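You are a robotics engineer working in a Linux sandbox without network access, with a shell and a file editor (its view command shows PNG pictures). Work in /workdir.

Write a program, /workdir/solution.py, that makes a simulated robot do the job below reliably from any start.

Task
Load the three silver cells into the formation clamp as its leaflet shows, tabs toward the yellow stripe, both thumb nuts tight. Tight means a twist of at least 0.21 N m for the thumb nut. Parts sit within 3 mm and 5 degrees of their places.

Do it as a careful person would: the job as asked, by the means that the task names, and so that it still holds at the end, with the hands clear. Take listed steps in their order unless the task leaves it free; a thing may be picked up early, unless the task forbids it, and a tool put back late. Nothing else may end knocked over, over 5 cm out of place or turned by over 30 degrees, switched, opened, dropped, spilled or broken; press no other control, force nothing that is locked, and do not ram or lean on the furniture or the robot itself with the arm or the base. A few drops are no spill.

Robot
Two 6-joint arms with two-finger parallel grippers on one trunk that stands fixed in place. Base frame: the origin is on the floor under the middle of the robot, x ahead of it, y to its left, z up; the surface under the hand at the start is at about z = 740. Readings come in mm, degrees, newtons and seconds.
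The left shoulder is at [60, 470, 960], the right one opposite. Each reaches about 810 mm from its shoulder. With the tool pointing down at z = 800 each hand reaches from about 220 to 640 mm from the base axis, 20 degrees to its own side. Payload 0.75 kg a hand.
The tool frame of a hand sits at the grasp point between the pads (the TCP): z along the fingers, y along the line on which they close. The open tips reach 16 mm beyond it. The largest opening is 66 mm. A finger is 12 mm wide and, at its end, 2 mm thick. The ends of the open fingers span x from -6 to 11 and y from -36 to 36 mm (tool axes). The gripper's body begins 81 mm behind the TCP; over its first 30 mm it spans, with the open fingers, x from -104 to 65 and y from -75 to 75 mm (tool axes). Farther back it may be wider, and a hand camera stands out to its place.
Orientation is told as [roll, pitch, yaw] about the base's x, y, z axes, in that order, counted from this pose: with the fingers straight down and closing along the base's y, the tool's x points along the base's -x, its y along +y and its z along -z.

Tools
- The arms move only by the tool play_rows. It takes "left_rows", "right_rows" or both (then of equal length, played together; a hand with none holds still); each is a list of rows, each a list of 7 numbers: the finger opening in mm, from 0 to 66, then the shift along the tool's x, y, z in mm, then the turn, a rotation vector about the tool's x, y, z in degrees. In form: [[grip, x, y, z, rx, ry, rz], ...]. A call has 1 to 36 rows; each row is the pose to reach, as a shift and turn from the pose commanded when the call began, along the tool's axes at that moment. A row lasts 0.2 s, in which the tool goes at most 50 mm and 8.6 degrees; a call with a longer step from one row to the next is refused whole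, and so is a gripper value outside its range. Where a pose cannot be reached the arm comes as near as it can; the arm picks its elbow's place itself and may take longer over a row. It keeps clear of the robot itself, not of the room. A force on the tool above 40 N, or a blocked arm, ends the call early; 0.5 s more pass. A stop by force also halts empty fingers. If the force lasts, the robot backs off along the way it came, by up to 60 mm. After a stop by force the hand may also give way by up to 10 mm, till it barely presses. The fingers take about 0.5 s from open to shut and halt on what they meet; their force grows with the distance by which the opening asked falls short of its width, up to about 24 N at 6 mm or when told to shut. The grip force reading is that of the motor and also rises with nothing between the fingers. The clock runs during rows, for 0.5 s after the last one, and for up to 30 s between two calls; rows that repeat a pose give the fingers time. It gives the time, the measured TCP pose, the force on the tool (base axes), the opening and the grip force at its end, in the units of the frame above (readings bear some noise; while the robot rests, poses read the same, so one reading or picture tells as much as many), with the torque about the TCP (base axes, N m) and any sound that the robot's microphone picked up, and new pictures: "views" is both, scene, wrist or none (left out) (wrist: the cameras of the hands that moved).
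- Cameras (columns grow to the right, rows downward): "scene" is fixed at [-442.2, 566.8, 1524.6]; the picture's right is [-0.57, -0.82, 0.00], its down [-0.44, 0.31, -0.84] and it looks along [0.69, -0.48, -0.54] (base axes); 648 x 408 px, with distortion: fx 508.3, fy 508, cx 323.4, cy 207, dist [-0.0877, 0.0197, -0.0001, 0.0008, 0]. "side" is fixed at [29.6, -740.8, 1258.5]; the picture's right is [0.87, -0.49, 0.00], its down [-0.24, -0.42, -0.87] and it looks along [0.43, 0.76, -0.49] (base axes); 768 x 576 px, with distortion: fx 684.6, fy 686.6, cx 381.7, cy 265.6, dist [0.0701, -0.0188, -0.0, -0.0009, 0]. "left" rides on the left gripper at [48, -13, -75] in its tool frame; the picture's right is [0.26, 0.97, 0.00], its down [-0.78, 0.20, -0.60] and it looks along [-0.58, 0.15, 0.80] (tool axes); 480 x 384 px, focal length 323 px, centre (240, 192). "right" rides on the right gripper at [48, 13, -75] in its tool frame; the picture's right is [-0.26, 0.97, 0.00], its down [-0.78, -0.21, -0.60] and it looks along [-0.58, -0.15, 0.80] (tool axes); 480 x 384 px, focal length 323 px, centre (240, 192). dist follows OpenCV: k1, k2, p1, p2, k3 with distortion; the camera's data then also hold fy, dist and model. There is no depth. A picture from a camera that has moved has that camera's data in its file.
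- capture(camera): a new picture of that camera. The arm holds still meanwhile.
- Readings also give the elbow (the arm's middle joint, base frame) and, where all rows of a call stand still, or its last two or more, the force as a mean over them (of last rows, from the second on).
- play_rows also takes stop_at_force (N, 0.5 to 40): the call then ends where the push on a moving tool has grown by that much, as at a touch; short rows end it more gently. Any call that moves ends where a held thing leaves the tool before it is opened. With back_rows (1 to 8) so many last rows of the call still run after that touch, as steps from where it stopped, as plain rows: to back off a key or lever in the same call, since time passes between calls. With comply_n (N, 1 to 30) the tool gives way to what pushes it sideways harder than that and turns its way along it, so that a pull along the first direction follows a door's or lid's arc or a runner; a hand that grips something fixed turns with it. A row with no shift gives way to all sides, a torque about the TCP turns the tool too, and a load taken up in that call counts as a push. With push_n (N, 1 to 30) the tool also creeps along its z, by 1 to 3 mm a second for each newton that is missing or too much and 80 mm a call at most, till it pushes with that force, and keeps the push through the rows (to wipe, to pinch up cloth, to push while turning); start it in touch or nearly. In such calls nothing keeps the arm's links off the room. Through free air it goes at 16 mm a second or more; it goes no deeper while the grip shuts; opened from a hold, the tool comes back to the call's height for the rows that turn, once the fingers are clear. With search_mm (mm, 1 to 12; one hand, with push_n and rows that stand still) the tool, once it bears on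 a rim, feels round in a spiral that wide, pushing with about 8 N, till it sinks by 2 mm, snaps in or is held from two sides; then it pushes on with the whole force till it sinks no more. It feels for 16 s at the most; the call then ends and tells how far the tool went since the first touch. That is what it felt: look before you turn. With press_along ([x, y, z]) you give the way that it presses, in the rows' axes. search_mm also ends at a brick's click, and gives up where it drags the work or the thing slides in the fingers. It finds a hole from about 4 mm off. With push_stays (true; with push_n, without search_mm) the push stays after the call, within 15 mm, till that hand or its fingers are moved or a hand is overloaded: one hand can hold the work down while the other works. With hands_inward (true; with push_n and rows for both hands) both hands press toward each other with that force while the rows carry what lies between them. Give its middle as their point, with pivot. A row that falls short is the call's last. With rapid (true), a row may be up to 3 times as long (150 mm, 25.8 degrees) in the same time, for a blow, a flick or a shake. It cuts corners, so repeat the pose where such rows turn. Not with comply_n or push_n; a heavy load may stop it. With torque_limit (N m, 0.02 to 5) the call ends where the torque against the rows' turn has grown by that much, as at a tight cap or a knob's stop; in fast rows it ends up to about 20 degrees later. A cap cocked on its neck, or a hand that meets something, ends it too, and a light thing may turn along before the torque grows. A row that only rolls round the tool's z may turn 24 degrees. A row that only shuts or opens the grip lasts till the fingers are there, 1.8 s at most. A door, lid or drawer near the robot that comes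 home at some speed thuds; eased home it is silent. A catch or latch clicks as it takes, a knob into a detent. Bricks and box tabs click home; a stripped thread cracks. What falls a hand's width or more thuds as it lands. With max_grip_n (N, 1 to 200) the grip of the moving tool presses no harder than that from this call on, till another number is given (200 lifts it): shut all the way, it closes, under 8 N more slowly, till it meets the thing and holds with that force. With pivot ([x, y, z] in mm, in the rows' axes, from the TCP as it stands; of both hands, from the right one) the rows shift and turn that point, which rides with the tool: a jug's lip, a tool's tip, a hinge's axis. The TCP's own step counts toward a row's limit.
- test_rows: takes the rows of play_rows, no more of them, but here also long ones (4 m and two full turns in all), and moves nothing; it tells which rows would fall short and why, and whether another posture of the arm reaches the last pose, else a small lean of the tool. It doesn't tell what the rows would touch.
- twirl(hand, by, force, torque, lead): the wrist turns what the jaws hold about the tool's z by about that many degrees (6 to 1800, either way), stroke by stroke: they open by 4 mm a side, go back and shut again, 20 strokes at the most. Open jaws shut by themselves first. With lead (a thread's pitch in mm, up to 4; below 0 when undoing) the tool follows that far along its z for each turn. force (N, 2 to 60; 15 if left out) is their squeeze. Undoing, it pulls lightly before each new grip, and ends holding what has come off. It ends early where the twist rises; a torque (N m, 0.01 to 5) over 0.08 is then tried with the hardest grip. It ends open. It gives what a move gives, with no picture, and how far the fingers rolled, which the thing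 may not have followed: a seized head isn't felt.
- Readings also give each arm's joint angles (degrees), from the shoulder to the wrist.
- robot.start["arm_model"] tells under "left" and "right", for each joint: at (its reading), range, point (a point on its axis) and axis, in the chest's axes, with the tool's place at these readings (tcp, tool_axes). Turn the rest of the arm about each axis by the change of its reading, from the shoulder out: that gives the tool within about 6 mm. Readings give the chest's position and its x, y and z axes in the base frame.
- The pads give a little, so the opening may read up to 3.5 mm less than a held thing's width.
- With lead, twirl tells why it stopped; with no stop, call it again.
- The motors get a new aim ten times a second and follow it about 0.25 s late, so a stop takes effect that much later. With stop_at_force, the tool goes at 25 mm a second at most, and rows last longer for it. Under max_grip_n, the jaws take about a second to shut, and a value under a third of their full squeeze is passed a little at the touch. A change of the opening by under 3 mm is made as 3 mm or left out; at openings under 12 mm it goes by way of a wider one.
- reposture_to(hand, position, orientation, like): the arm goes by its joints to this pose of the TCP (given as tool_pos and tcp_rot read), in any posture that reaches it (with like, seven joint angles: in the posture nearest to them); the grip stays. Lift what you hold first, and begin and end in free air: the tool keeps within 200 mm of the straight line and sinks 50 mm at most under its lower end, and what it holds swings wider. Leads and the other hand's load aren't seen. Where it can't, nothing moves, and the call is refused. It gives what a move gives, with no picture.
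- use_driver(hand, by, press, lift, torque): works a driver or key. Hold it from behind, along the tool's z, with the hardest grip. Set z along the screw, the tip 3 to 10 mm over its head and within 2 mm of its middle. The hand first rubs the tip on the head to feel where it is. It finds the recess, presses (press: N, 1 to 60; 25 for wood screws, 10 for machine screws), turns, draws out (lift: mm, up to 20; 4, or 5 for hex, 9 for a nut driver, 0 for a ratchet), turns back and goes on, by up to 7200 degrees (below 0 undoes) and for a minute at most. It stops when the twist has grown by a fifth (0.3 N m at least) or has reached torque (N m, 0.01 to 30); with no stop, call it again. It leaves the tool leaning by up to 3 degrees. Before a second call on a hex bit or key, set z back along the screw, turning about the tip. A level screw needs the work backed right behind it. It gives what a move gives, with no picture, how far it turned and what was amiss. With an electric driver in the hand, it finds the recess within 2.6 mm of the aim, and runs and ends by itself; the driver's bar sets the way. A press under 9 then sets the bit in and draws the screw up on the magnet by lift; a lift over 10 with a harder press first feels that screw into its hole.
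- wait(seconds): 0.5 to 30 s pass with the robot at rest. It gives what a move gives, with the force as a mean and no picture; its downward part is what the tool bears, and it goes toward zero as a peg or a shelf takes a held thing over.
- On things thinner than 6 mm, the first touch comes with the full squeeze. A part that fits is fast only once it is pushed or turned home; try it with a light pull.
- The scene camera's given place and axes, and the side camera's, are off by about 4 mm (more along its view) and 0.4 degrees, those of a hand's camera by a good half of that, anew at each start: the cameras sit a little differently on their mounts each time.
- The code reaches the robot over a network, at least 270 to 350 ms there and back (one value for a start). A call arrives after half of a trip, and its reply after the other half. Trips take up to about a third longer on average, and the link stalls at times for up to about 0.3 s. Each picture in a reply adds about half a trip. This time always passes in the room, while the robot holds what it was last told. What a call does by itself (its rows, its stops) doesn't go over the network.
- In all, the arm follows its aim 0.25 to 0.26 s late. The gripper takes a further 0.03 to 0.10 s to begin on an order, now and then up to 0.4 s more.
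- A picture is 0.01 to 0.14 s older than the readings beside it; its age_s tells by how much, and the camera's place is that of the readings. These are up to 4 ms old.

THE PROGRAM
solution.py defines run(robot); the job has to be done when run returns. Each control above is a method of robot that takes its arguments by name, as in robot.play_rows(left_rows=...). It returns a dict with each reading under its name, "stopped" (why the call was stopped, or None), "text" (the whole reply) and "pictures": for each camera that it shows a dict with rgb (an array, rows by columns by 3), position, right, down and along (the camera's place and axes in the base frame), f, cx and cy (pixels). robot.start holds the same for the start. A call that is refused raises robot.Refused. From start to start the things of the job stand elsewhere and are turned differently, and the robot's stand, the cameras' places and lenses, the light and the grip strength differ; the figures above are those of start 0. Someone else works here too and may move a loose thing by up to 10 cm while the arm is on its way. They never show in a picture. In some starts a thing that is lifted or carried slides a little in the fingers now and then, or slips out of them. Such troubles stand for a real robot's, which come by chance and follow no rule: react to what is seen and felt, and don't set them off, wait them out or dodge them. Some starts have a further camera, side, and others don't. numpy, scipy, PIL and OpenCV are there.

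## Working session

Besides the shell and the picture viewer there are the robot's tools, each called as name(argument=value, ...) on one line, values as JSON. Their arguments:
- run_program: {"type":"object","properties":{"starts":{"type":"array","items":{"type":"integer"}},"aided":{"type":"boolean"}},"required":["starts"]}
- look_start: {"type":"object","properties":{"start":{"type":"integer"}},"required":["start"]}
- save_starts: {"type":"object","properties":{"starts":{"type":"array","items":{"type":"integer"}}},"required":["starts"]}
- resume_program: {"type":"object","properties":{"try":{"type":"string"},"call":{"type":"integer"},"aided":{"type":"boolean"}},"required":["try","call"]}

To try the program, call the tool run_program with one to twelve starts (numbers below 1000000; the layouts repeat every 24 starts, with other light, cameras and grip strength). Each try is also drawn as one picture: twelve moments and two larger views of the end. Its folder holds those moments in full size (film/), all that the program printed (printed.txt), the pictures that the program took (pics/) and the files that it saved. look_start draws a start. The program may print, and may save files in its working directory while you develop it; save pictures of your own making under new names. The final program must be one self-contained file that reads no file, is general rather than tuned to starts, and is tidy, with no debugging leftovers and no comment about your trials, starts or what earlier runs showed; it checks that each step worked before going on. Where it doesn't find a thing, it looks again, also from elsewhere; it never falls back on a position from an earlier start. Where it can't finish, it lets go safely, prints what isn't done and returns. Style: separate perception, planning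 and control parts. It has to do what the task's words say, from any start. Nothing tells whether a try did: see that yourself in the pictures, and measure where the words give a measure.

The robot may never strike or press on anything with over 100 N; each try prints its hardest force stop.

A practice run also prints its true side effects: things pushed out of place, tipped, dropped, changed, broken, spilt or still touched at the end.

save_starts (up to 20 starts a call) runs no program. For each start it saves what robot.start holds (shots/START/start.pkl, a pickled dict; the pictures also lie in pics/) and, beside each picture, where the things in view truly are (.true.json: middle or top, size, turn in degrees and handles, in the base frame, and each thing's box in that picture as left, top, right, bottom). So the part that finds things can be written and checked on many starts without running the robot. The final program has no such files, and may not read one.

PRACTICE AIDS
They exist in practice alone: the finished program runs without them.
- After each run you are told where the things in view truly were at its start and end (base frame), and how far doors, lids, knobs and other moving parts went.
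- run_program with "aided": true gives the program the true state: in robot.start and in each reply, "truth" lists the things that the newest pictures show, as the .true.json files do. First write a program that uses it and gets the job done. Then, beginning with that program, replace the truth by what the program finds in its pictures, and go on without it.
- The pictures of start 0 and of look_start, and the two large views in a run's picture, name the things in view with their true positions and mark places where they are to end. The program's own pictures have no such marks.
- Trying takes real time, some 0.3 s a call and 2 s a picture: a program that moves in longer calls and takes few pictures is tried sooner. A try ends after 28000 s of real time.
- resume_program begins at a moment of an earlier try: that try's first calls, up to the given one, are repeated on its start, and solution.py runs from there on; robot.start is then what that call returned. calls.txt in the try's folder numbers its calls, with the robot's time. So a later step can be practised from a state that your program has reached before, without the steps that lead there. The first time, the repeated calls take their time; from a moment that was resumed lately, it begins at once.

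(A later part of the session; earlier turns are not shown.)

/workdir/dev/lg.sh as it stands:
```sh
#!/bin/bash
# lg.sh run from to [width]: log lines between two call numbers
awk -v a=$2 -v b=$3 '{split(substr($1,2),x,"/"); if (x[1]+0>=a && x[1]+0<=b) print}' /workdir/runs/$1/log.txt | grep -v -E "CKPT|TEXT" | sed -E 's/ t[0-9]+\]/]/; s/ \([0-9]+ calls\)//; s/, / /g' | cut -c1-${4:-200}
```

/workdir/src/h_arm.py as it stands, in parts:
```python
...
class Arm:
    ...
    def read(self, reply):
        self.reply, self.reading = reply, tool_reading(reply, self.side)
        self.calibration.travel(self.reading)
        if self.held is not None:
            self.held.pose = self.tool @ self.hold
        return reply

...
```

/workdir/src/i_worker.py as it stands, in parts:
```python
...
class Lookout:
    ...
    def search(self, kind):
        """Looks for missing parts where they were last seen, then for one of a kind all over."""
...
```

```bash
cd /workdir; cat > dev/t_first.py <<'E'
import sys,re,numpy as np,collections
D=collections.defaultdict(list)
for d in sys.argv[1:]:
    L=open(d+'/log.txt').read().split('\n'); k=None
    for i,l in enumerate(L):
        if 'plan ===' in l: k=re.search(r'=== (\w+)',l)[1]; n=0
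        m=re.search(r'held (\d+)/(\d+) change \[(.*?)\] \[(.*?)\]',l)
        if m and k:
            n+=1
            if n<=2: D[k,n].append([float(x) for x in (m[3]+','+m[4]).split(',')]+[int(m[1])/max(1,int(m[2]))])
np.set_printoptions(precision=2,suppress=True,linewidth=160)
for k in sorted(D): a=np.array(D[k]); print(k,len(a),'med',np.median(a,0),'mad',1.48*np.median(abs(a-np.median(a,0)),0)[:6],'min agree',np.sort(a[:,6])[:4])
E
python3 dev/t_first.py runs/033_*
```

```text
('bar', 1) 15 med [-0.9  -0.3   0.7   0.1  -0.1   0.1   0.89] mad [0.89 0.15 0.44 0.15 0.44 0.15] min agree [0.53 0.61 0.71 0.79]
('bar', 2) 15 med [ 0.    0.    0.1   0.   -0.1   0.    0.92] mad [0.3  0.15 0.3  0.15 0.44 0.15] min agree [0.69 0.7  0.75 0.9 ]
('carrier', 1) 55 med [ 0.1   0.1   0.   -0.2   0.    0.1   0.89] mad [0.3  0.15 0.3  0.3  0.3  0.44] min agree [0.71 0.77 0.79 0.83]
('carrier', 2) 54 med [0.   0.   0.   0.   0.   0.   0.89] mad [0.15 0.   0.15 0.3  0.15 0.15] min agree [0.81 0.83 0.84 0.85]
('cell', 1) 34 med [ 0.2  -0.1  -0.25 -0.15 -0.15 -0.05  0.97] mad [0.52 0.15 0.22 0.22 0.37 0.37] min agree [0.78 0.81 0.82 0.86]
('cell', 2) 34 med [ 0.1  -0.1  -0.2   0.   -0.1   0.    0.79] mad [0.15 0.15 0.22 0.3  0.59 0.15] min agree [0.61 0.64 0.66 0.66]
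('nut', 1) 31 med [-0.2  -0.3   0.3   0.    0.1   0.    0.88] mad [0.74 0.15 0.59 0.15 0.74 0.  ] min agree [0.57 0.69 0.73 0.74]
('nut', 2) 30 med [ 0.    0.    0.1   0.1  -0.2   0.    0.86] mad [0.15 0.15 0.44 0.15 0.44 0.  ] min agree [0.64 0.64 0.7  0.71]
('plate', 1) 16 med [ 0.25 -0.1  -0.15 -0.25  0.1   0.15  0.95] mad [0.52 0.3  0.3  0.52 0.52 0.67] min agree [0.86 0.9  0.91 0.91]
('plate', 2) 15 med [-0.1   0.    0.1   0.   -0.1   0.    0.95] mad [0.15 0.15 0.15 0.15 0.15 0.15] min agree [0.86 0.9  0.91 0.93]
('spring', 1) 22 med [-0.1  -0.2   0.    0.   -0.8   0.    0.97] mad [0.59 0.15 0.74 0.3  0.67 0.  ] min agree [0.85 0.87 0.91 0.94]
('spring', 2) 22 med [ 0.    0.   -0.05 -0.05 -0.3   0.    0.94] mad [0.3  0.07 0.22 0.22 0.74 0.  ] min agree [0.84 0.88 0.9  0.91]
```

```bash
cd /workdir; f(){ dev/lg.sh $1 $2 $3 420 | sed -E 's/(car|cel|pla|bar)\([^)]*\) ?//g; s/(car|cel|pla|bar|boa) [0-9]+\/[0-9]+ ?//g; s/corr [-0-9. ]+//' | cut -c1-190; echo; }; f 033_start36 376 392; f 033_start45 214 266
```

```text
[376/123]   held 23/35 change [0.5 -0.4 -0.6] [0.1 1.2 0.1] open 16.4
[376/123] look r (1 70 75) bas 77/90 spr 23/35 | bas(-0.2 -0.4 -0.2 y0.1 t0.1) 
[377/123] feel [0.6 0.6 1.8] [0.6 -0.2 0.2] z=58.3 F=[5.8 5.3 4.8]
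[378/124]   held 25/27 change [0.6 -0.0 -1.3] [0.1 0.8 0.0] open 16.4
[378/124] look r (1 70 67) bas 75/88 spr 25/27 | bas(-0.2 -0.5 -0.2 y0.1 t0.1) 
[379/124] set_grip (31.5,) -> 31.4 f=0.1
[380/124] glide [-0.6 -0.5 -2.6] [-0.3 0.3 0.1]
[381/125] look r (-1 68 92) bas 108/123 spr 57/58 | bas(-0.2 -0.5 -0.2 y0.0 t0.1) 
[381/125] plan === spring right grip(0 0 14) lean 8 skew 0 cost 3.0 final True (163.2 -232.8 -3.8 y90.1 t32.7) -> (-0.2 -70.5 59.5 y90.0 t0.0)
[383/126] look r (157 -235 51) spr 28/68 | 
[383/126] discover 0.6s spring(159.2 -233.7 -4.8 y13.4 t0.0) 68/68
[383/126] !!! SETBACK the spring is not where it was
[385/126] set_grip (np.float64(31.5),) -> 31.4 f=0.0
[386/126] glide [-0.2 -3.0 0.4] [-0.4 -0.0 -0.6]
[387/127] look r (156 -238 95) spr 68/68 | 
[387/127] discover 0.0s 
[387/127] recover !!! recovered
[387/127] plan === spring right grip(0 0 14) lean 0 skew 0 cost 0.0 final True (159.2 -233.7 -4.8 y148.8 t0.0) -> (-0.2 -70.5 59.5 y0.0 t0.0)
[390/128] look r (159 -233 48) nut 72/76 spr 68/68 | 
[391/128] glide [-0.1 0.1 -0.2] [0.3 -0.3 -0.5]
[392/129] look r (160 -233 27) nut 70/74 spr 68/68 | 
[392/129] align True [0.2 0.3 0.1] [0.8 -1.4 -0.5]

[215/74] align True [-1.5 -0.3 -1.9] [-0.9 0.3 0.1]
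[216/74] glide [-0.8 1.0 3.8] [-0.1 -0.1 -0.1]
[220/74] sink [1.8 0.9 1.9] [0.5 -0.2 -0.4] z=4.1 F=[-19.2 -9.3 9.4]
[222/74] set_grip (0 200) -> 31.8 f=23.2
[223/74] glide [-1.3 -1.3 -3.2] [-0.3 0.5 0.0]
[224/75]   held 60/66 change [-4.5 0.1 10.1] [-0.7 -9.0 -0.3] open 31.8
[224/75] look r (113 -71 29) bas 16/22 | 
[225/75] STOPPED play_rows stopped in row 10 (right hand): the held thing left the tool; the commanded pose is now the measured one
[225/75] !!! SETBACK something slipped out of the right hand
[226/75] set_grip (np.float64(48.4),) -> 48.3 f=0.0
[227/75] glide [-0.7 -0.9 -3.8] [-0.3 0.3 -0.0]
[228/76] look r (-8 -54 172) bas 209/283 spr 68/68 | bas(0.0 0.5 -0.3 y-0.0 t0.1) 
[228/76] discover 1.0s plate(64.7 -69.0 10.6 y-35.8 t9.7) 121/124
[228/76] recover !!! recovered
[228/76] plan === plate right grip(0 -12.0 4.5) lean 20 skew 4 cost 9.0 final True (64.7 -69.0 10.6 y-35.8 t9.7) -> (0.0 0.5 51.5 y-0.0 t0.0)
[230/77] look r (66 -83 57) bas 45/54 | bas(0.3 0.2 -0.4 y-0.1 t0.1) 
[231/77] glide [0.6 -0.6 -0.5] [-0.0 0.0 0.2]
[232/78] look r (62 -80 27) bas 29/33 | bas(0.5 -0.0 -0.4 y-0.1 t0.1)
[232/78] align True [0.3 0.3 -0.3] [-0.2 -0.6 0.3]
[233/78] glide [-2.9 -0.8 -2.4] [-0.4 0.3 0.0]
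[234/78] sink [0.5 0.9 -0.7] [0.1 -0.3 -0.0] z=12.9 F=[-13.7 -8.1 3.3]
[235/78] set_grip (0 200) -> 32.8 f=23.1
[236/78] glide [-3.0 0.7 -6.6] [-0.4 0.6 0.0]
[237/79]   held 103/106 change [-0.0 0.1 0.7] [-3.0 -0.3 -1.2] open 32.8
[237/79] look r (62 -80 34) | 
[239/80]   held 103/105 change [0.3 0.1 -0.4] [-0.7 0.2 -0.3] open 32.8
[239/80] look r (2 -10 127) bas 11/17 spr 48/49 | 
[240/80] glide [0.4 0.1 0.2] [-0.1 -0.2 -0.2]
[241/81]   held 104/106 change [0.0 -0.1 -0.0] [-0.0 -0.0 -0.1] open 32.8
[241/81] look r (1 -10 113) bas 11/16 spr 45/46 | 
[241/81] align True [0.5 0.0 2.2] [-0.1 -0.2 -0.1]
[242/81] feel [-1.1 0.3 -2.8] [-0.0 0.3 0.6] z=94.2 F=[-5.5 -4.9 0.4]
[243/82]   held 91/92 change [0.1 0.0 -0.1] [0.4 0.7 0.5] open 32.7
[243/82] look r (-1 -10 96) bas 16/21 spr 48/51 | 
[245/82] align False [-1.2 -0.6 -0.9] [0.1 0.8 0.2]
[246/82] feel [-1.0 -0.4 -2.4] [-0.5 0.2 0.2] z=79.6 F=[-1.0 -0.6 1.3]
[247/83]   held 86/87 change [0.1 -0.0 -0.2] [-0.0 0.2 -0.0] open 32.7
[247/83] look r (-1 -10 81) bas 18/25 spr 56/56 | 
[248/83] feel [-0.7 -0.4 -0.5] [-0.5 0.2 0.4] z=57.2 F=[-5.0 -4.4 0.5]
[249/84]   held 85/87 change [0.0 -0.1 0.0] [0.4 0.5 0.3] open 32.7
[249/84] look r (-1 -11 59) bas 49/59 spr 68/68 | bas(0.0 -0.1 -0.3 y-0.0 t0.1) 
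[250/84] feel [-0.4 0.8 4.4] [0.3 0.4 0.4] z=52.9 F=[-8.0 -6.6 5.8]
[251/85]   held 89/94 change [-0.1 -0.0 0.1] [0.2 0.0 0.1] open 32.7
[251/85] look r (-0 -9 54) bas 46/57 spr 61/61 | bas(0.0 -0.1 -0.3 y0.1 t0.1) 
[253/85] set_grip (47.0,) -> 46.8 f=0.1
[254/85] glide [-1.5 -0.3 1.4] [0.1 -0.1 0.6]
[255/86] look r (-4 -9 84) bas 141/175 spr 68/68 | bas(-0.0 -0.1 -0.3 y-0.0 t0.1)
[255/86] plan === spring left grip(0 0 14) lean 16 skew 0 cost 2.6 final True (-109.3 -0.2 -0.8 y80.6 t0.4) -> (-0.0 69.9 59.5 y30.0 t0.0)
[259/87] look l (-112 4 44) spr 0/68 | 
[259/87] discover 0.4s spring(-94.6 89.9 -1.0 y3.4 t0.0) 37/37
[259/87] !!! SETBACK the spring is not where it was
[261/87] set_grip (np.float64(31.5),) -> 31.0 f=0.0
[262/87] glide [-1.5 0.9 -7.4] [0.5 0.3 -0.1]
[263/88] look l (-115 6 80) spr 68/68 | 
[263/88] discover 0.0s 
[263/88] recover !!! recovered
[263/88] plan === spring left grip(0 0 14) lean 24 skew 0 cost 3.6 final True (-94.6 89.9 -1.0 y17.7 t0.0) -> (0.0 69.9 59.5 y90.0 t0.0)
[266/89] look l (-91 86 58) bas 71/85 spr 66/68 | bas(0.2 -0.2 -0.3 y-0.1 t0.1)
```

```bash
cd /workdir; f(){ dev/lg.sh $1 $2 $3 420 | sed -E "s/($4)\([^)]*\) ?//g; s/($4|boa) [0-9]+\/[0-9]+ ?//g; s/corr [-0-9. ]+//" | cut -c1-190; echo; }; f 033_start47 218 236 'xxx' | cut -c1-150;  f 033_start47 648 659 'car|cel|pla|bar|spr'; f 033_start40 663 695 'car|cel|pla|bar|spr' | cut -c1-170; for s in 45 47; do cat runs/033_start$s/printed.txt; done
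```

```text
[221/76] look l (61 249 34) car 85/86 | 
[222/76] glide [0.6 -0.2 -2.4] [0.2 0.1 0.0]
[223/77] look l (64 246 13) car 81/82 | 
[224/77] align True [0.2 0.3 -0.5] [0.7 0.6 -0.0]
[225/77] glide [0.1 -0.2 -2.9] [-0.0 -0.3 -0.2]
[226/77] sink [-0.2 -0.1 0.8] [-0.0 -0.2 -0.2] z=2.3 F=[-1.6 0.7 2.2]
[227/77] set_grip (0 200) -> 53.2 f=32.9
[228/77] glide [-3.2 2.0 -8.4] [0.6 0.9 -0.1]
[229/78]   held 63/64 change [0.3 0.1 -0.1] [0.0 0.4 -0.2] open 53.2
[229/78] look l (61 247 22) car 63/64 | car(97.0 216.5 19.0 y0.1 t0.3)
[230/78] STOPPED play_rows stopped in row 14 (left hand): the held thing left the tool; the commanded pose is now the measured one
[230/78] !!! SETBACK something slipped out of the left hand
[231/78] set_grip (66.0,) -> 66.1 f=0.1
[232/78] glide [-0.9 0.3 -3.1] [0.1 0.4 -0.2]
[233/79] look l (-4 284 82) bas 61/81 car 7/17 | bas(-0.5 -0.2 -0.5 y-0.1 t0.0)
[233/79] discover 2.4s carrier(59.0 285.5 -0.1 y51.1 t0.0) 144/153
[233/79] recover !!! recovered
[233/79] plan === carrier left grip(0 -12.0 4.5) lean 4 skew 0 cost 6.4 final False (59.0 285.5 -0.1 y51.1 t0.0) -> (-137.0 139.0 0.0 y-75.0 t0.0)
[235/80] look l (69 279 44) car 108/126 | 
[236/80] glide [-1.3 1.0 -1.5] [0.5 0.2 0.1]

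[648/190] align True [1.0 0.2 0.1] [-0.4 1.0 -0.3]
[649/190] glide [-2.2 0.3 -2.5] [-0.2 0.3 0.1]
[650/190] sink [-1.2 -0.3 -1.5] [-0.2 -0.4 0.2] z=-5.2 F=[1.4 -0.4 -2.7]
[652/190] set_grip (0 200) -> 28.8 f=33.4
[653/190] glide [-2.9 0.0 -8.2] [0.1 0.9 -0.0]
[654/191]   held 66/70 change [-0.9 -0.3 0.3] [0.0 -1.1 -0.0] open 28.8
[654/191] look r (138 -397 15) nut 66/70 | nut(138.3 -397.0 11.3 y136.8 t1.4)
[655/191] STOPPED play_rows stopped in row 18 (right hand): the held thing left the tool; the commanded pose is now the measured one
[655/191] !!! SETBACK something slipped out of the right hand
[656/191] set_grip (np.float64(44.0),) -> 44.2 f=0.1
[657/191] glide [-1.4 -0.2 -2.5] [-0.1 0.5 0.1]
[658/192] look r (71 -250 82) | 
[658/192] discover 0.9s nut(77.4 -272.1 0.0 y-14.5 t0.0) 74/93
[658/192] recover !!! recovered
[658/192] plan === nut right grip(0 0 9.5) lean 8 skew 0 cost 0.4 final True (77.4 -272.1 0.0 y15.5 t0.0) -> (-1.2 -70.9 99.0 y89.9 t0.0)

[663/170] glide [1.8 2.3 9.9] [0.7 -0.7 -0.1]
[663/170] === wind 0.0
[663/170] plan === nut right grip(0 0 9.5) lean 24 skew 0 cost 5.3 final True (-1.3 -330.9 -3.3 y-6.1 t21.3) -> (-0.0 -70.7 99.0 y90.3 t0.0)
[665/171] look r (24 -340 45) nut 75/93 | 
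[665/171] !!! SETBACK the nut needs another grasp
[667/171] set_grip (np.float64(44.0),) -> 45.4 f=0.0
[668/171] glide [3.7 -1.1 2.1] [-0.6 -0.5 -0.3]
[669/172] look r (27 -341 91) nut 75/93 | 
[669/172] discover 0.0s 
[669/172] recover !!! recovered
[669/172] plan === nut right grip(0 0 9.5) lean 0 skew 12 cost 9.1 final False (1.3 -332.8 -2.8 y-4.5 t21.1) -> (45.0 -190.0 0.0 y0.0 t0.0)
[671/173] look r (18 -336 42) nut 76/93 | 
[672/173] glide [-0.6 -0.7 -4.3] [-0.1 0.2 -0.3]
[673/174] look r (8 -334 13) nut 74/93 | 
[675/174] align True [0.1 -0.3 -0.6] [0.9 1.9 -0.1]
[676/174] glide [-0.1 0.3 -0.2] [0.2 -0.1 -0.4]
[678/174] sink [0.2 -0.3 -0.3] [0.3 -0.3 0.2] z=1.0 F=[15.4 4.1 -3.8]
[679/174] set_grip (0 200) -> 28.6 f=30.9
[680/174] glide [-1.7 0.1 -1.4] [-0.2 0.1 -0.0]
[681/175]   held 41/72 change [-2.1 -0.4 2.6] [0.3 1.8 0.1] open 28.6
[681/175] look r (11 -334 27) nut 41/72 | nut(9.9 -334.2 18.9 y-4.8 t21.4)
[683/176]   held 46/72 change [-0.1 0.3 -0.4] [0.3 -1.4 0.1] open 28.6
[683/176] look r (43 -188 33) bas 38/57 nut 46/72 | bas(0.0 -0.5 -0.4 y0.6 t0.2) nut(43.4 -184.4 26.4 y-0.3 t11.7)
[684/176] glide [1.3 -2.0 2.0] [-0.1 -0.1 -0.1]
[686/176] sink [2.8 -0.4 7.4] [0.5 -0.5 -0.2] z=9.9 F=[-3.6 -0.7 6.1]
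[688/176] set_grip (44.0,) -> 44.4 f=0.0
[689/176] glide [-1.5 -0.1 -6.4] [-0.3 1.0 0.0]
[690/177] look r (46 -192 48) bas 45/76 nut 19/93 | bas(-0.2 -0.5 -0.4 y0.7 t0.2)
[690/177] discover 0.9s nut(43.8 -171.3 -0.0 y2.4 t0.0) 91/93
[690/177] !!! SETBACK the nut is not where it was
[692/177] set_grip (np.float64(44.0),) -> 44.4 f=0.1
[693/177] glide [1.4 0.9 -0.5] [0.0 0.1 -0.1]
[694/178] look r (48 -191 96) bas 54/95 nut 93/93 | bas(-0.2 -0.4 -0.4 y0.8 t0.2) 
[694/178] discover 0.0s 
[694/178] recover !!! recovered
[694/178] plan === nut right grip(0 0 9.5) lean 8 skew 0 cost 0.4 final True (43.8 -171.3 -0.0 y-147.9 t0.0) -> (0.7 -70.4 99.0 y90.8 t0.0)

something slipped out of the right hand; trying again
the spring is not where it was; trying again
something slipped out of the right hand; trying again
something slipped out of the right hand; trying again
a nut is not on its post; trying again
something slipped out of the right hand; trying again
Stopped: a nut could not be turned. Not done: tightening the nuts.
cpu 106
something slipped out of the left hand; trying again
something slipped out of the right hand; trying again
Done: the three cells are loaded and both thumb nuts are tight.
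cpu 108
```

```bash
cd /workdir; f(){ dev/lg.sh $1 $2 $3 420 | sed -E "s/($4)\([^)]*\) ?//g; s/($4|boa) [0-9]+\/[0-9]+ ?//g; s/corr [-0-9. ]+//" | cut -c1-170; echo; }; f 033_start41 516 590 'car|cel|pla|spr|nut' | grep -v "held" | head -64; grep -E "TEXT|STOPPED" runs/033_start41/log.txt | awk '{split(substr($1,2),x,"/"); if (x[1]>460 && x[1]<640) print}' | cut -c1-330
```

```text
[516/179] align True [-0.0 0.6 -1.2] [0.0 -0.3 -0.1]
[517/179] feel [0.4 2.5 2.7] [0.0 -0.3 0.2] z=99.7 F=[-10.3 -8.5 0.3]
[518/180] look r (2 4 104) bas 34/37 bar 69/104 | bas(0.6 -1.2 -0.3 y-0.0 t0.1) bar(1.9 -7.1 99.3 y0.3 t2.0)
[519/180] feel [-0.1 -1.5 -0.9] [1.6 0.1 0.1] z=94.1 F=[-15.7 -15.5 -0.9]
[520/181] look r (1 8 98) bas 35/42 bar 53/112 | bas(0.6 -1.3 -0.3 y-0.0 t0.1) bar(1.6 -9.2 96.1 y1.6 t2.3)
[521/181] glide [1.1 1.3 3.2] [0.4 -0.5 0.1]
[522/182] look r (-1 7 126) bas 46/52 bar 60/126 | bas(0.5 -1.4 -0.3 y0.0 t0.1) bar(-0.1 -21.4 120.5 y0.9 t6.7)
[523/182] glide [-31.9 -33.1 -36.6] [-4.1 4.3 0.1]
[524/183] look r (-32 -6 76) bar 40/88 | bar(-29.3 -35.3 79.1 y2.8 t6.4)
[531/183] align False [-2.5 -2.8 -6.1] [4.8 -4.5 0.1]
[532/183] feel [-0.2 -1.8 4.7] [4.8 -4.8 -0.1] z=101.7 F=[-6.4 -7.5 -2.6]
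[533/184] look r (-0 29 104) bas 87/114 bar 49/89 | bas(0.7 -1.2 -0.3 y0.1 t0.1) bar(0.9 -1.1 101.9 y0.3 t6.7)
[534/184] glide [2.4 2.9 7.3] [0.3 -0.5 0.2]
[535/185] look r (-3 26 130) bas 89/115 bar 43/91 | bas(0.8 -1.2 -0.3 y0.0 t0.2) bar(-1.7 -4.7 127.7 y0.7 t7.1)
[536/185] glide [-33.2 -38.0 -38.5] [-5.8 5.2 -0.3]
[537/186] look r (-33 -8 72) bar 40/91 | bar(-32.3 -38.9 75.8 y-0.7 t7.0)
[544/186] align True [-1.2 -1.5 -0.5] [5.2 -5.5 -0.1]
[545/186] feel [-0.1 -0.6 -3.8] [5.3 -5.3 -0.3] z=93.2 F=[10.4 11.4 0.3]
[546/187] look r (-0 31 94) bas 90/116 bar 40/81 | bas(0.7 -1.2 -0.4 y0.1 t0.2) bar(1.4 -0.0 94.5 y0.9 t5.9)
[548/187] align False [-1.0 -1.7 0.0] [2.7 -4.1 0.0]
[549/187] feel [0.4 -0.0 7.4] [3.4 -4.3 -0.3] z=89.6 F=[7.0 7.9 8.4]
[550/188] look r (0 30 89) bas 91/118 bar 32/84 | bas(0.7 -1.2 -0.4 y0.0 t0.2) bar(2.6 -1.6 91.2 y1.8 t5.4)
[551/188] glide [-16.9 -24.9 -12.5] [-2.4 2.3 -0.5]
[552/189] look r (-18 6 84) bas 10/16 bar 33/91 | bar(-16.5 -26.0 87.7 y-1.1 t2.1)
[553/189] feel [1.8 -7.2 6.3] [5.3 -3.3 -1.1] z=88.5 F=[6.7 4.0 10.9]
[554/190] look r (1 23 87) bas 86/113 bar 35/83 | bas(0.7 -1.4 -0.4 y0.0 t0.2) bar(1.9 -8.8 88.9 y-1.7 t5.2)
[555/190] glide [-16.0 -30.0 -13.1] [-2.0 1.9 -1.1]
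[556/191] look r (-17 0 82) bas 26/46 bar 31/89 | bas(0.5 -1.4 -0.3 y-0.1 t0.3) bar(-14.7 -31.4 88.4 y0.2 t3.1)
[557/191] feel [-0.4 -6.5 7.8] [3.4 -2.3 -0.3] z=90.0 F=[1.7 0.7 11.3]
[558/192] look r (-1 25 87) bas 92/122 bar 31/81 | bas(0.4 -1.6 -0.3 y0.1 t0.3) bar(-0.0 -7.6 89.3 y-1.3 t5.2)
[559/192] glide [-18.3 -32.2 -15.0] [-2.3 2.2 -1.1]
[560/193] look r (-20 -2 80) bar 31/88 | bar(-17.7 -34.3 86.1 y0.4 t3.0)
[561/193] feel [-2.2 -5.6 7.1] [4.4 -2.9 -0.2] z=89.3 F=[4.2 1.6 10.0]
[562/194] look r (-4 25 87) bas 95/125 bar 33/86 | bas(0.6 -1.5 -0.3 y0.2 t0.3) bar(-2.9 -7.4 88.9 y-1.6 t5.7)
[563/194] glide [-23.3 -35.6 -17.1] [-3.1 2.6 -0.7]
[564/195] look r (-25 -5 78) bar 31/91 | bar(-22.2 -37.1 84.4 y0.5 t2.6)
[564/195] !!! SETBACK the bar came off the posts
[566/195] glide [-0.3 0.7 -1.9] [0.3 -0.0 -0.2]
[568/196] look r (-62 -182 67) bas 28/28 bar 30/94 | bas(0.7 -1.3 -0.3 y0.2 t0.3) bar(-29.9 -176.1 62.4 y96.5 t18.5)
[569/196] glide [3.1 -0.8 4.3] [0.3 -0.7 -0.4]
[572/196] sink [0.4 -0.2 38.6] [0.4 -0.0 -0.0] z=38.8 F=[1.7 0.0 6.2]
[574/196] set_grip (38.0,) -> 38.2 f=0.1
[575/196] glide [-0.4 -0.5 -1.4] [-0.2 0.3 0.3]
[576/197] look r (-68 -183 81) bas 31/31 bar 90/170 | bas(0.7 -1.2 -0.3 y0.2 t0.3)
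[576/197] recover !!! recovered
[576/197] plan === bar right grip(0 20 4.5) lean 16 skew 0 cost 5.0 final True (-36.0 -183.2 -0.3 y89.5 t0.2) -> (0.7 -1.2 85.2 y-179.8 t0.0)
[578/198] look r (-53 -183 50) bas 43/61 bar 46/65 | bas(0.9 -0.9 -0.3 y0.3 t0.4)
[579/198] glide [0.4 0.1 1.6] [-0.0 -0.3 -0.0]
[580/199] look r (-55 -183 17) bar 43/62 | 
[580/199] align True [0.3 -0.2 1.6] [-0.0 -0.3 -0.1]
[581/199] glide [-0.7 0.0 -1.1] [-0.1 0.1 0.1]
[582/199] sink [-0.3 0.3 0.6] [-0.1 -0.0 -0.1] z=2.2 F=[-6.5 -5.6 4.4]
[583/199] set_grip (0 200) -> 23.0 f=33.2
[584/199] glide [-0.8 0.9 0.6] [0.3 0.2 -0.0]
[585/200] look r (-55 -181 32) bas 29/34 bar 64/90 | bas(0.9 -0.6 -0.3 y0.3 t0.4) bar(-37.1 -180.6 28.0 y89.8 t1.0)
[588/201] look r (-1 -18 123) bas 0/63 bar 60/87 | bar(-1.8 -0.0 118.7 y-178.8 t2.7)
[588/201] !!! SETBACK the clamp is not where it was
[589/201] glide [-1.1 -0.9 -4.5] [-0.4 0.5 0.2]

[462/163 t1048] TEXT play_rows stops so far: 1, the hardest at 40 N
[463/163 t1054] TEXT play_rows stops so far: 1, the hardest at 40 N
[465/164 t1059] TEXT play_rows stops so far: 1, the hardest at 40 N
[467/165 t1062] TEXT play_rows stops so far: 1, the hardest at 40 N
[469/166 t1064] TEXT play_rows stops so far: 1, the hardest at 40 N
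[470/166 t1066] TEXT play_rows stops so far: 1, the hardest at 40 N
[471/166 t1074] TEXT play_rows stops so far: 1, the hardest at 40 N
[472/166 t1080] TEXT play_rows stops so far: 1, the hardest at 40 N
[474/167 t1083] TEXT play_rows stops so far: 1, the hardest at 40 N
[475/167 t1085] TEXT play_rows stops so far: 1, the hardest at 40 N
[476/167 t1086] TEXT play_rows stops so far: 1, the hardest at 40 N
[477/167 t1088] TEXT play_rows stops so far: 1, the hardest at 40 N
[478/167 t1089] TEXT play_rows stops so far: 1, the hardest at 40 N
[479/167 t1091] TEXT play_rows stops so far: 1, the hardest at 40 N
[480/167 t1093] TEXT play_rows stops so far: 1, the hardest at 40 N
[481/167 t1094] TEXT play_rows stops so far: 1, the hardest at 40 N
[482/167 t1096] TEXT play_rows stops so far: 1, the hardest at 40 N
[483/167 t1099] TEXT play_rows stops so far: 1, the hardest at 40 N
[485/168 t1101] TEXT play_rows stops so far: 1, the hardest at 40 N
[487/169 t1104] TEXT play_rows stops so far: 1, the hardest at 40 N
[489/170 t1107] TEXT play_rows stops so far: 1, the hardest at 40 N
[490/170 t1109] TEXT play_rows stops so far: 1, the hardest at 40 N
[491/170 t1111] TEXT play_rows stops so far: 1, the hardest at 40 N
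[492/170 t1112] TEXT play_rows stops so far: 1, the hardest at 40 N
[493/170 t1114] TEXT play_rows stops so far: 1, the hardest at 40 N
[494/170 t1115] TEXT play_rows stops so far: 1, the hardest at 40 N
[495/170 t1117] TEXT play_rows stops so far: 1, the hardest at 40 N
[497/171 t1126] TEXT play_rows stops so far: 1, the hardest at 40 N
[498/171 t1132] TEXT play_rows stops so far: 1, the hardest at 40 N
[500/172 t1134] TEXT play_rows stops so far: 1, the hardest at 40 N
[502/173 t1137] TEXT play_rows stops so far: 1, the hardest at 40 N
[503/173 t1142] TEXT play_rows stops so far: 1, the hardest at 40 N
[505/174 t1145] TEXT play_rows stops so far: 1, the hardest at 40 N
[507/175 t1148] TEXT play_rows stops so far: 1, the hardest at 40 N
[509/176 t1155] TEXT play_rows stops so far: 1, the hardest at 40 N
[511/177 t1158] TEXT play_rows stops so far: 1, the hardest at 40 N
[513/178 t1160] TEXT play_rows stops so far: 1, the hardest at 40 N
[515/179 t1163] TEXT play_rows stops so far: 1, the hardest at 40 N
[516/179 t1165] TEXT play_rows stops so far: 1, the hardest at 40 N
[517/179 t1170] TEXT play_rows stops so far: 1, the hardest at 40 N
[519/180 t1175] TEXT play_rows stops so far: 1, the hardest at 40 N
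[521/181 t1178] TEXT play_rows stops so far: 1, the hardest at 40 N
[523/182 t1181] TEXT play_rows stops so far: 1, the hardest at 40 N
[525/183 t1185] TEXT play_rows stops so far: 1, the hardest at 40 N
[526/183 t1187] TEXT play_rows stops so far: 1, the hardest at 40 N
[527/183 t1189] TEXT play_rows stops so far: 1, the hardest at 40 N
[528/183 t1191] TEXT play_rows stops so far: 1, the hardest at 40 N
[529/183 t1193] TEXT play_rows stops so far: 1, the hardest at 40 N
[530/183 t1194] TEXT play_rows stops so far: 1, the hardest at 40 N
[531/183 t1196] TEXT play_rows stops so far: 1, the hardest at 40 N
[532/183 t1202] TEXT play_rows stops so far: 1, the hardest at 40 N
[534/184 t1204] TEXT play_rows stops so far: 1, the hardest at 40 N
[536/185 t1208] TEXT play_rows stops so far: 1, the hardest at 40 N
[538/186 t1211] TEXT play_rows stops so far: 1, the hardest at 40 N
[539/186 t1213] TEXT play_rows stops so far: 1, the hardest at 40 N
[540/186 t1215] TEXT play_rows stops so far: 1, the hardest at 40 N
[541/186 t1217] TEXT play_rows stops so far: 1, the hardest at 40 N
[542/186 t1219] TEXT play_rows stops so far: 1, the hardest at 40 N
[543/186 t1221] TEXT play_rows stops so far: 1, the hardest at 40 N
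[544/186 t1222] TEXT play_rows stops so far: 1, the hardest at 40 N
[545/186 t1228] TEXT play_rows stops so far: 1, the hardest at 40 N
[547/187 t1231] TEXT play_rows stops so far: 1, the hardest at 40 N
[548/187 t1232] TEXT play_rows stops so far: 1, the hardest at 40 N
[549/187 t1237] TEXT play_rows stops so far: 1, the hardest at 40 N
[551/188 t1240] TEXT play_rows stops so far: 1, the hardest at 40 N
[553/189 t1246] TEXT play_rows stops so far: 1, the hardest at 40 N
[555/190 t1250] TEXT play_rows stops so far: 1, the hardest at 40 N
[557/191 t1255] TEXT play_rows stops so far: 1, the hardest at 40 N
[559/192 t1259] TEXT play_rows stops so far: 1, the hardest at 40 N
[561/193 t1264] TEXT play_rows stops so far: 1, the hardest at 40 N
[563/194 t1268] TEXT play_rows stops so far: 1, the hardest at 40 N
[565/195 t1270] TEXT play_rows stops so far: 1, the hardest at 40 N
[566/195 t1272] TEXT play_rows stops so far: 1, the hardest at 40 N
[567/195 t1278] TEXT play_rows stops so far: 1, the hardest at 40 N
[569/196 t1281] TEXT play_rows stops so far: 1, the hardest at 40 N
[570/196 t1283] TEXT play_rows stops so far: 1, the hardest at 40 N
[571/196 t1284] TEXT play_rows stops so far: 1, the hardest at 40 N
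[572/196 t1286] TEXT play_rows stops so far: 1, the hardest at 40 N
[573/196 t1287] TEXT play_rows stops so far: 1, the hardest at 40 N
[574/196 t1289] TEXT play_rows stops so far: 1, the hardest at 40 N
[575/196 t1291] TEXT play_rows stops so far: 1, the hardest at 40 N
[577/197 t1300] TEXT play_rows stops so far: 1, the hardest at 40 N
[579/198 t1303] TEXT play_rows stops so far: 1, the hardest at 40 N
[581/199 t1306] TEXT play_rows stops so far: 1, the hardest at 40 N
[582/199 t1307] TEXT play_rows stops so far: 1, the hardest at 40 N
[583/199 t1309] TEXT play_rows stops so far: 1, the hardest at 40 N
[584/199 t1311] TEXT play_rows stops so far: 1, the hardest at 40 N
[586/200 t1320] TEXT play_rows stops so far: 1, the hardest at 40 N
[587/200 t1324] TEXT play_rows stops so far: 1, the hardest at 40 N
[589/201 t1327] TEXT play_rows stops so far: 1, the hardest at 40 N
[590/201 t1335] TEXT play_rows stops so far: 1, the hardest at 40 N
[591/201 t1341] TEXT play_rows stops so far: 1, the hardest at 40 N
[593/202 t1344] TEXT play_rows stops so far: 1, the hardest at 40 N
[594/202 t1345] TEXT play_rows stops so far: 1, the hardest at 40 N
[595/202 t1347] TEXT play_rows stops so far: 1, the hardest at 40 N
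[596/202 t1349] TEXT play_rows stops so far: 1, the hardest at 40 N
[597/202 t1350] TEXT play_rows stops so far: 1, the hardest at 40 N
[598/202 t1352] TEXT play_rows stops so far: 1, the hardest at 40 N
[599/202 t1354] TEXT play_rows stops so far: 1, the hardest at 40 N
[600/202 t1356] TEXT play_rows stops so far: 1, the hardest at 40 N
[602/203 t1359] TEXT play_rows stops so far: 1, the hardest at 40 N
[603/203 t1361] TEXT play_rows stops so far: 1, the hardest at 40 N
[605/204 t1370] TEXT play_rows stops so far: 1, the hardest at 40 N
[606/204 t1371] TEXT play_rows stops so far: 1, the hardest at 40 N
[608/205 t1375] TEXT play_rows stops so far: 1, the hardest at 40 N
[610/206 t1381] TEXT play_rows stops so far: 1, the hardest at 40 N
[612/207 t1386] TEXT play_rows stops so far: 1, the hardest at 40 N
[614/208 t1389] TEXT play_rows stops so far: 1, the hardest at 40 N
[616/209 t1392] TEXT play_rows stops so far: 1, the hardest at 40 N
[617/209 t1394] TEXT play_rows stops so far: 1, the hardest at 40 N
[618/209 t1395] TEXT play_rows stops so far: 1, the hardest at 40 N
[619/209 t1397] TEXT play_rows stops so far: 1, the hardest at 40 N
[620/209 t1399] TEXT play_rows stops so far: 1, the hardest at 40 N
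[621/209 t1400] TEXT play_rows stops so far: 1, the hardest at 40 N
[622/209 t1402] TEXT play_rows stops so far: 1, the hardest at 40 N
[623/209 t1403] TEXT play_rows stops so far: 1, the hardest at 40 N
[624/209 t1405] TEXT play_rows stops so far: 1, the hardest at 40 N
[626/210 t1413] TEXT play_rows stops so far: 1, the hardest at 40 N
[628/211 t1415] TEXT play_rows stops so far: 1, the hardest at 40 N
[630/212 t1422] TEXT play_rows stops so far: 1, the hardest at 40 N
[632/213 t1425] TEXT play_rows stops so far: 1, the hardest at 40 N
[634/214 t1427] TEXT play_rows stops so far: 1, the hardest at 40 N
[636/215 t1434] TEXT play_rows stops so far: 1, the hardest at 40 N
[638/216 t1436] TEXT play_rows stops so far: 1, the hardest at 40 N
[639/216 t1438] TEXT play_rows stops so far: 1, the hardest at 40 N
```

```bash
cd /workdir; f(){ dev/lg.sh $1 $2 $3 420 | sed -E "s/($4)\([^)]*\) ?//g; s/($4|boa) [0-9]+\/[0-9]+ ?//g; s/corr [-0-9. ]+//" | cut -c1-170; echo; }; f 033_start44 538 580 'car|cel|pla|spr|bar' | head -50;  grep -E "TEXT" runs/033_start44/log.txt | awk '{split(substr($1,2),x,"/"); if (x[1]>530 && x[1]<580) print}' | cut -c1-330
```

```text
[538/161] glide [-1.1 0.1 -3.2] [0.2 0.5 0.2]
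[539/162]   held 68/69 change [3.1 0.1 1.2] [0.1 -0.9 0.0] open 28.4
[539/162] look r (162 -241 24) nut 68/69 | nut(160.6 -240.9 19.5 y116.4 t11.8)
[542/163]   held 60/69 change [0.4 0.2 -0.7] [0.3 -0.5 0.1] open 28.4
[542/163] look r (-1 -69 134) bas 123/160 nut 60/69 | bas(-0.5 -0.7 -0.7 y0.0 t0.2) nut(-1.2 -69.3 130.1 y89.4 t1.0)
[543/163] glide [0.7 0.0 -3.1] [-0.1 0.2 -0.2]
[544/164]   held 55/69 change [-0.0 0.1 -0.3] [0.1 -0.6 0.1] open 28.4
[544/164] look r (0 -71 112) bas 128/161 nut 55/69 | bas(-0.5 -0.6 -0.6 y0.1 t0.2) nut(0.1 -70.9 108.2 y89.8 t0.8)
[544/164] align True [0.5 -0.2 -0.8] [0.1 0.8 -0.3]
[545/164] feel [0.5 -0.4 4.1] [0.0 0.3 -0.1] z=102.1 F=[-3.4 -3.3 8.2]
[546/165]   held 58/70 change [-0.3 0.0 1.0] [-0.0 -0.4 0.0] open 28.3
[546/165] look r (0 -71 106) bas 135/164 nut 58/70 | bas(-0.5 -0.7 -0.6 y0.1 t0.2) nut(0.1 -71.0 101.0 y89.9 t0.7)
[548/166]   held 61/69 change [0.1 -0.1 -0.8] [-0.1 -1.1 0.0] open 28.3
[548/166] look r (0 -70 105) bas 135/165 nut 61/69 | bas(-0.4 -0.7 -0.6 y0.0 t0.2) nut(0.0 -70.6 101.0 y91.1 t1.2)
[549/166] glide [-5.2 -2.4 -16.8] [-0.7 2.2 -0.0]
[550/167]   held 55/70 change [-0.5 0.1 0.4] [0.2 -1.6 0.0] open 28.3
[550/167] look r (-3 -72 107) bas 127/155 nut 55/70 | bas(-1.2 -1.1 -0.5 y-1.1 t0.2) nut(-4.0 -72.3 102.9 y91.4 t4.7)
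[551/167] glide [-1.0 -1.4 -9.7] [-0.2 1.2 0.4]
[552/168]   held 59/70 change [0.3 -0.2 0.2] [-0.2 1.6 -0.0] open 28.3
[552/168] look r (-3 -72 106) bas 135/165 nut 59/70 | bas(-1.5 -1.3 -0.4 y-1.3 t0.3) nut(-3.0 -71.9 101.5 y89.3 t0.5)
[556/168] align True [-0.7 -0.1 -0.2] [0.0 -0.3 0.2]
[557/168] feel [-0.1 -0.9 2.5] [-0.5 -0.6 -0.4] z=100.5 F=[-4.5 -3.4 13.2]
[558/169]   held 66/70 change [0.6 -0.2 0.3] [-0.3 1.4 -0.1] open 28.3
[558/169] look r (-3 -71 105) bas 135/165 nut 66/70 | bas(-1.6 -1.4 -0.4 y-1.4 t0.3) nut(-2.4 -71.5 100.7 y88.4 t2.1)
[560/170]   held 69/71 change [0.7 0.0 -0.5] [-0.4 1.1 -0.2] open 28.3
[560/170] look r (-3 -71 105) bas 144/168 nut 69/71 | bas(-1.7 -1.4 -0.3 y-1.4 t0.3) nut(-2.0 -71.4 100.9 y87.2 t4.3)
[561/170] glide [-6.0 -1.7 -16.7] [-1.0 1.7 -0.3]
[562/171]   held 60/70 change [0.4 0.2 -0.6] [-0.1 0.2 -0.0] open 28.3
[562/171] look r (-7 -72 107) bas 136/166 nut 60/70 | bas(-2.4 -1.8 -0.3 y-2.7 t0.3) nut(-6.1 -72.8 104.2 y87.3 t3.2)
[563/171] glide [-3.9 -1.0 -4.5] [-0.7 0.6 -0.5]
[564/172]   held 67/70 change [0.3 0.1 -0.1] [0.2 0.2 0.1] open 28.3
[564/172] look r (-10 -72 110) bas 124/150 nut 67/70 | bas(-2.8 -2.0 -0.2 y-3.1 t0.3) nut(-8.7 -72.7 106.7 y86.9 t0.8)
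[568/172] align True [-1.4 0.8 -2.2] [0.0 0.2 0.2]
[569/172] feel [3.2 3.4 8.0] [-0.1 -1.1 0.3] z=106.0 F=[-8.0 -6.1 16.9]
[570/173]   held 64/70 change [-0.1 0.0 -0.3] [-0.0 -0.8 -0.0] open 28.3
[570/173] look r (-5 -67 109) bas 139/170 nut 64/70 | bas(-3.4 -2.1 -0.1 y-3.2 t0.3) nut(-4.0 -67.9 106.3 y87.2 t0.2)
[571/173] STOPPED play_rows stopped in row 3 (right hand): it sank and bears again or is held from two sides; the commanded pose is now the measured one
[572/174]   held 59/71 change [-0.2 0.1 0.1] [0.1 -0.9 0.0] open 28.3
[572/174] look r (-7 -72 104) bas 131/162 nut 59/71 | bas(-3.7 -2.2 -0.0 y-3.4 t0.4) nut(-6.8 -72.6 101.6 y87.7 t2.5)
[573/174] glide [-1.5 -1.1 -3.7] [-0.4 0.4 -0.2]
[574/175]   held 64/70 change [-0.7 -0.5 2.2] [-0.4 4.6 -0.1] open 28.3
[574/175] look r (-8 -73 119) bas 122/154 nut 64/70 | bas(-4.2 -2.5 -0.0 y-3.9 t0.4) nut(-7.3 -72.8 114.2 y87.7 t1.9)
[575/175] glide [-1.5 -0.8 -3.5] [-0.5 0.1 0.4]
[576/176]   held 62/70 change [0.1 -0.1 0.2] [-0.0 0.4 -0.0] open 28.3
[576/176] look r (-11 -73 113) bas 114/144 nut 62/70 | bas(-4.5 -2.6 0.0 y-4.0 t0.4) nut(-10.2 -73.0 107.3 y86.5 t0.7)
[577/176] align True [0.3 -0.1 -0.6] [-0.6 0.5 -0.3]
[578/176] feel [2.1 1.0 1.2] [-0.2 -0.1 -0.3] z=99.2 F=[-1.2 -0.1 2.4]
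[579/177]   held 62/70 change [-0.1 -0.0 0.3] [-0.2 0.6 -0.1] open 28.3
[579/177] look r (-10 -72 105) bas 121/147 nut 62/70 | bas(-4.7 -2.7 0.1 y-4.2 t0.4) nut(-9.2 -72.4 99.0 y85.7 t0.8)
[580/177] screw (60 15)[0.25] -> 60 False tips [-2.5 -1.0 5.2] tw=0.20 open 28.3
[547/165 t1229] TEXT play_rows the right tool went since the first touch: [-0.2, -0.3, -1.1]
[559/169 t1266] TEXT play_rows the right tool went since the first touch: [-0.6, 0.1, -0.9]
[571/173 t1303] TEXT play_rows the right tool went since the first touch: [-2.1, -4.9, -4.3] | stopped in row 3 (right hand): it sank and bears again, or is held from two sides; the commanded pose is now the measured one
```

```bash
cd /workdir; grep -n -m3 -E "hardest|STOPPED" runs/033_start41/log.txt | cut -c1-420; n=$(grep -m1 -E "hardest" runs/033_start41/log.txt | sed -E 's/\[([0-9]+).*/\1/'); dev/lg.sh 033_start41 $((n-14)) $((n+4)) 420 | sed -E "s/(boa) [0-9]+\/[0-9]+ ?//g; s/corr [-0-9. ]+//" | cut -c1-210
```

```text
104:[100/41 t274] STOPPED play_rows stopped in row 16 (left hand): the force on the tool passed its limit at 40 N (the readings are from after the stop); the commanded pose is now the measured one
105:[100/41 t274] TEXT play_rows stops so far: 1, the hardest at 40 N | stopped in row 16 (left hand): the force on the tool passed its limit at 40 N (the readings are from after the stop); the commanded pose is now the measured one
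109:[102/42 t280] TEXT play_rows stops so far: 1, the hardest at 40 N
[86/34] glide [-0.3 1.1 -1.4] [0.3 0.4 0.1]
[87/35]   held 58/61 change [-0.2 0.1 0.1] [0.1 -0.4 0.1] open 53.0
[87/35] look l (-36 31 25) bas 40/67 car 58/61 bar 24/32 | bas(0.0 -0.0 -0.3 y-0.2 t0.0) car(-0.4 1.0 21.1 y-0.2 t0.9)
[88/35] feel [0.4 -0.4 4.0] [-0.0 0.1 0.2] z=16.0 F=[3.3 -5.0 7.0]
[89/36]   held 59/61 change [0.5 -0.1 -0.9] [-0.3 1.3 -0.2] open 53.0
[89/36] look l (-36 30 19) bas 43/65 car 59/61 bar 18/26 | bas(0.0 -0.2 -0.3 y-0.2 t0.0) car(0.7 -0.3 17.0 y0.0 t1.2)
[90/36] feel [0.8 -0.3 4.6] [-0.5 -1.0 0.3] z=16.6 F=[-9.6 13.0 7.6]
[91/37]   held 59/61 change [-0.1 0.1 -0.1] [-0.2 -0.1 0.0] open 53.0
[91/37] look l (-36 30 19) bas 39/65 car 59/61 bar 19/26 | bas(0.1 -0.2 -0.3 y-0.2 t0.0) car(0.7 -0.4 16.6 y-0.0 t1.1)
[92/37] feel [0.8 -0.3 4.2] [-0.5 -0.8 0.2] z=16.2 F=[-3.8 3.9 10.9]
[93/38]   held 59/61 change [0.0 0.0 -0.2] [-0.2 -0.1 -0.0] open 53.0
[93/38] look l (-35 30 18) bas 40/65 car 59/61 bar 18/26 | bas(0.1 -0.3 -0.3 y-0.3 t0.0) car(0.8 -0.5 16.3 y-0.1 t1.0)
[94/38] feel [1.0 -0.4 4.2] [-0.7 -0.7 0.2] z=16.2 F=[-8.5 10.1 14.1]
[95/39]   held 59/61 change [0.0 -0.0 -0.1] [-0.1 0.0 -0.0] open 53.0
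[95/39] look l (-35 29 18) bas 38/65 car 59/61 bar 18/26 | bas(0.3 -0.5 -0.3 y-0.3 t0.0) car(1.0 -0.7 16.3 y-0.1 t1.0)
[96/39] feel [0.8 -0.4 4.1] [-0.7 -0.6 0.2] z=16.1 F=[-14.2 19.7 14.4]
[97/40]   held 59/61 change [0.0 -0.0 -0.1] [0.0 0.0 -0.0] open 53.0
[97/40] look l (-35 29 18) bas 41/65 car 59/61 bar 18/26 | bas(0.3 -0.6 -0.3 y-0.3 t0.0) car(1.1 -0.8 16.2 y-0.0 t0.9)
[98/40] feel [1.0 -0.4 4.2] [-0.7 -0.5 0.2] z=16.2 F=[-12.1 14.2 17.4]
[99/41]   held 59/61 change [0.0 -0.0 -0.1] [-0.1 0.1 -0.0] open 53.0
[99/41] look l (-35 29 18) bas 40/65 car 59/61 bar 18/26 | bas(0.5 -0.8 -0.3 y-0.3 t0.0) car(1.3 -1.0 16.2 y-0.1 t1.0)
[100/41] STOPPED play_rows stopped in row 16 (left hand): the force on the tool passed its limit at 40 N (the readings are from after the stop); the commanded pose is now the measured one
[100/41] feel [0.7 -0.2 4.2] [-0.6 -0.4 0.3] z=16.2 F=[-2.3 3.0 1.2]
[101/42]   held 59/61 change [0.0 0.1 -0.2] [-0.1 0.2 -0.0] open 53.0
[101/42] look l (-35 29 18) bas 41/65 car 59/61 bar 18/26 | bas(0.6 -0.9 -0.3 y-0.3 t0.0) car(1.2 -1.1 16.4 y-0.1 t0.9)
[102/42] feel [0.7 -0.4 4.4] [-0.8 -0.5 0.2] z=16.4 F=[-11.0 14.9 6.7]
[103/43]   held 59/61 change [-0.0 -0.0 -0.0] [-0.0 -0.0 0.0] open 53.0
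[103/43] look l (-35 29 18) bas 39/65 car 59/61 bar 19/27 | bas(0.6 -1.0 -0.3 y-0.3 t0.0) car(1.2 -1.2 16.4 y-0.2 t0.9)
[104/43] feel [0.9 -0.5 4.4] [-0.8 -0.5 0.2] z=16.4 F=[1.0 -4.1 10.1]
```

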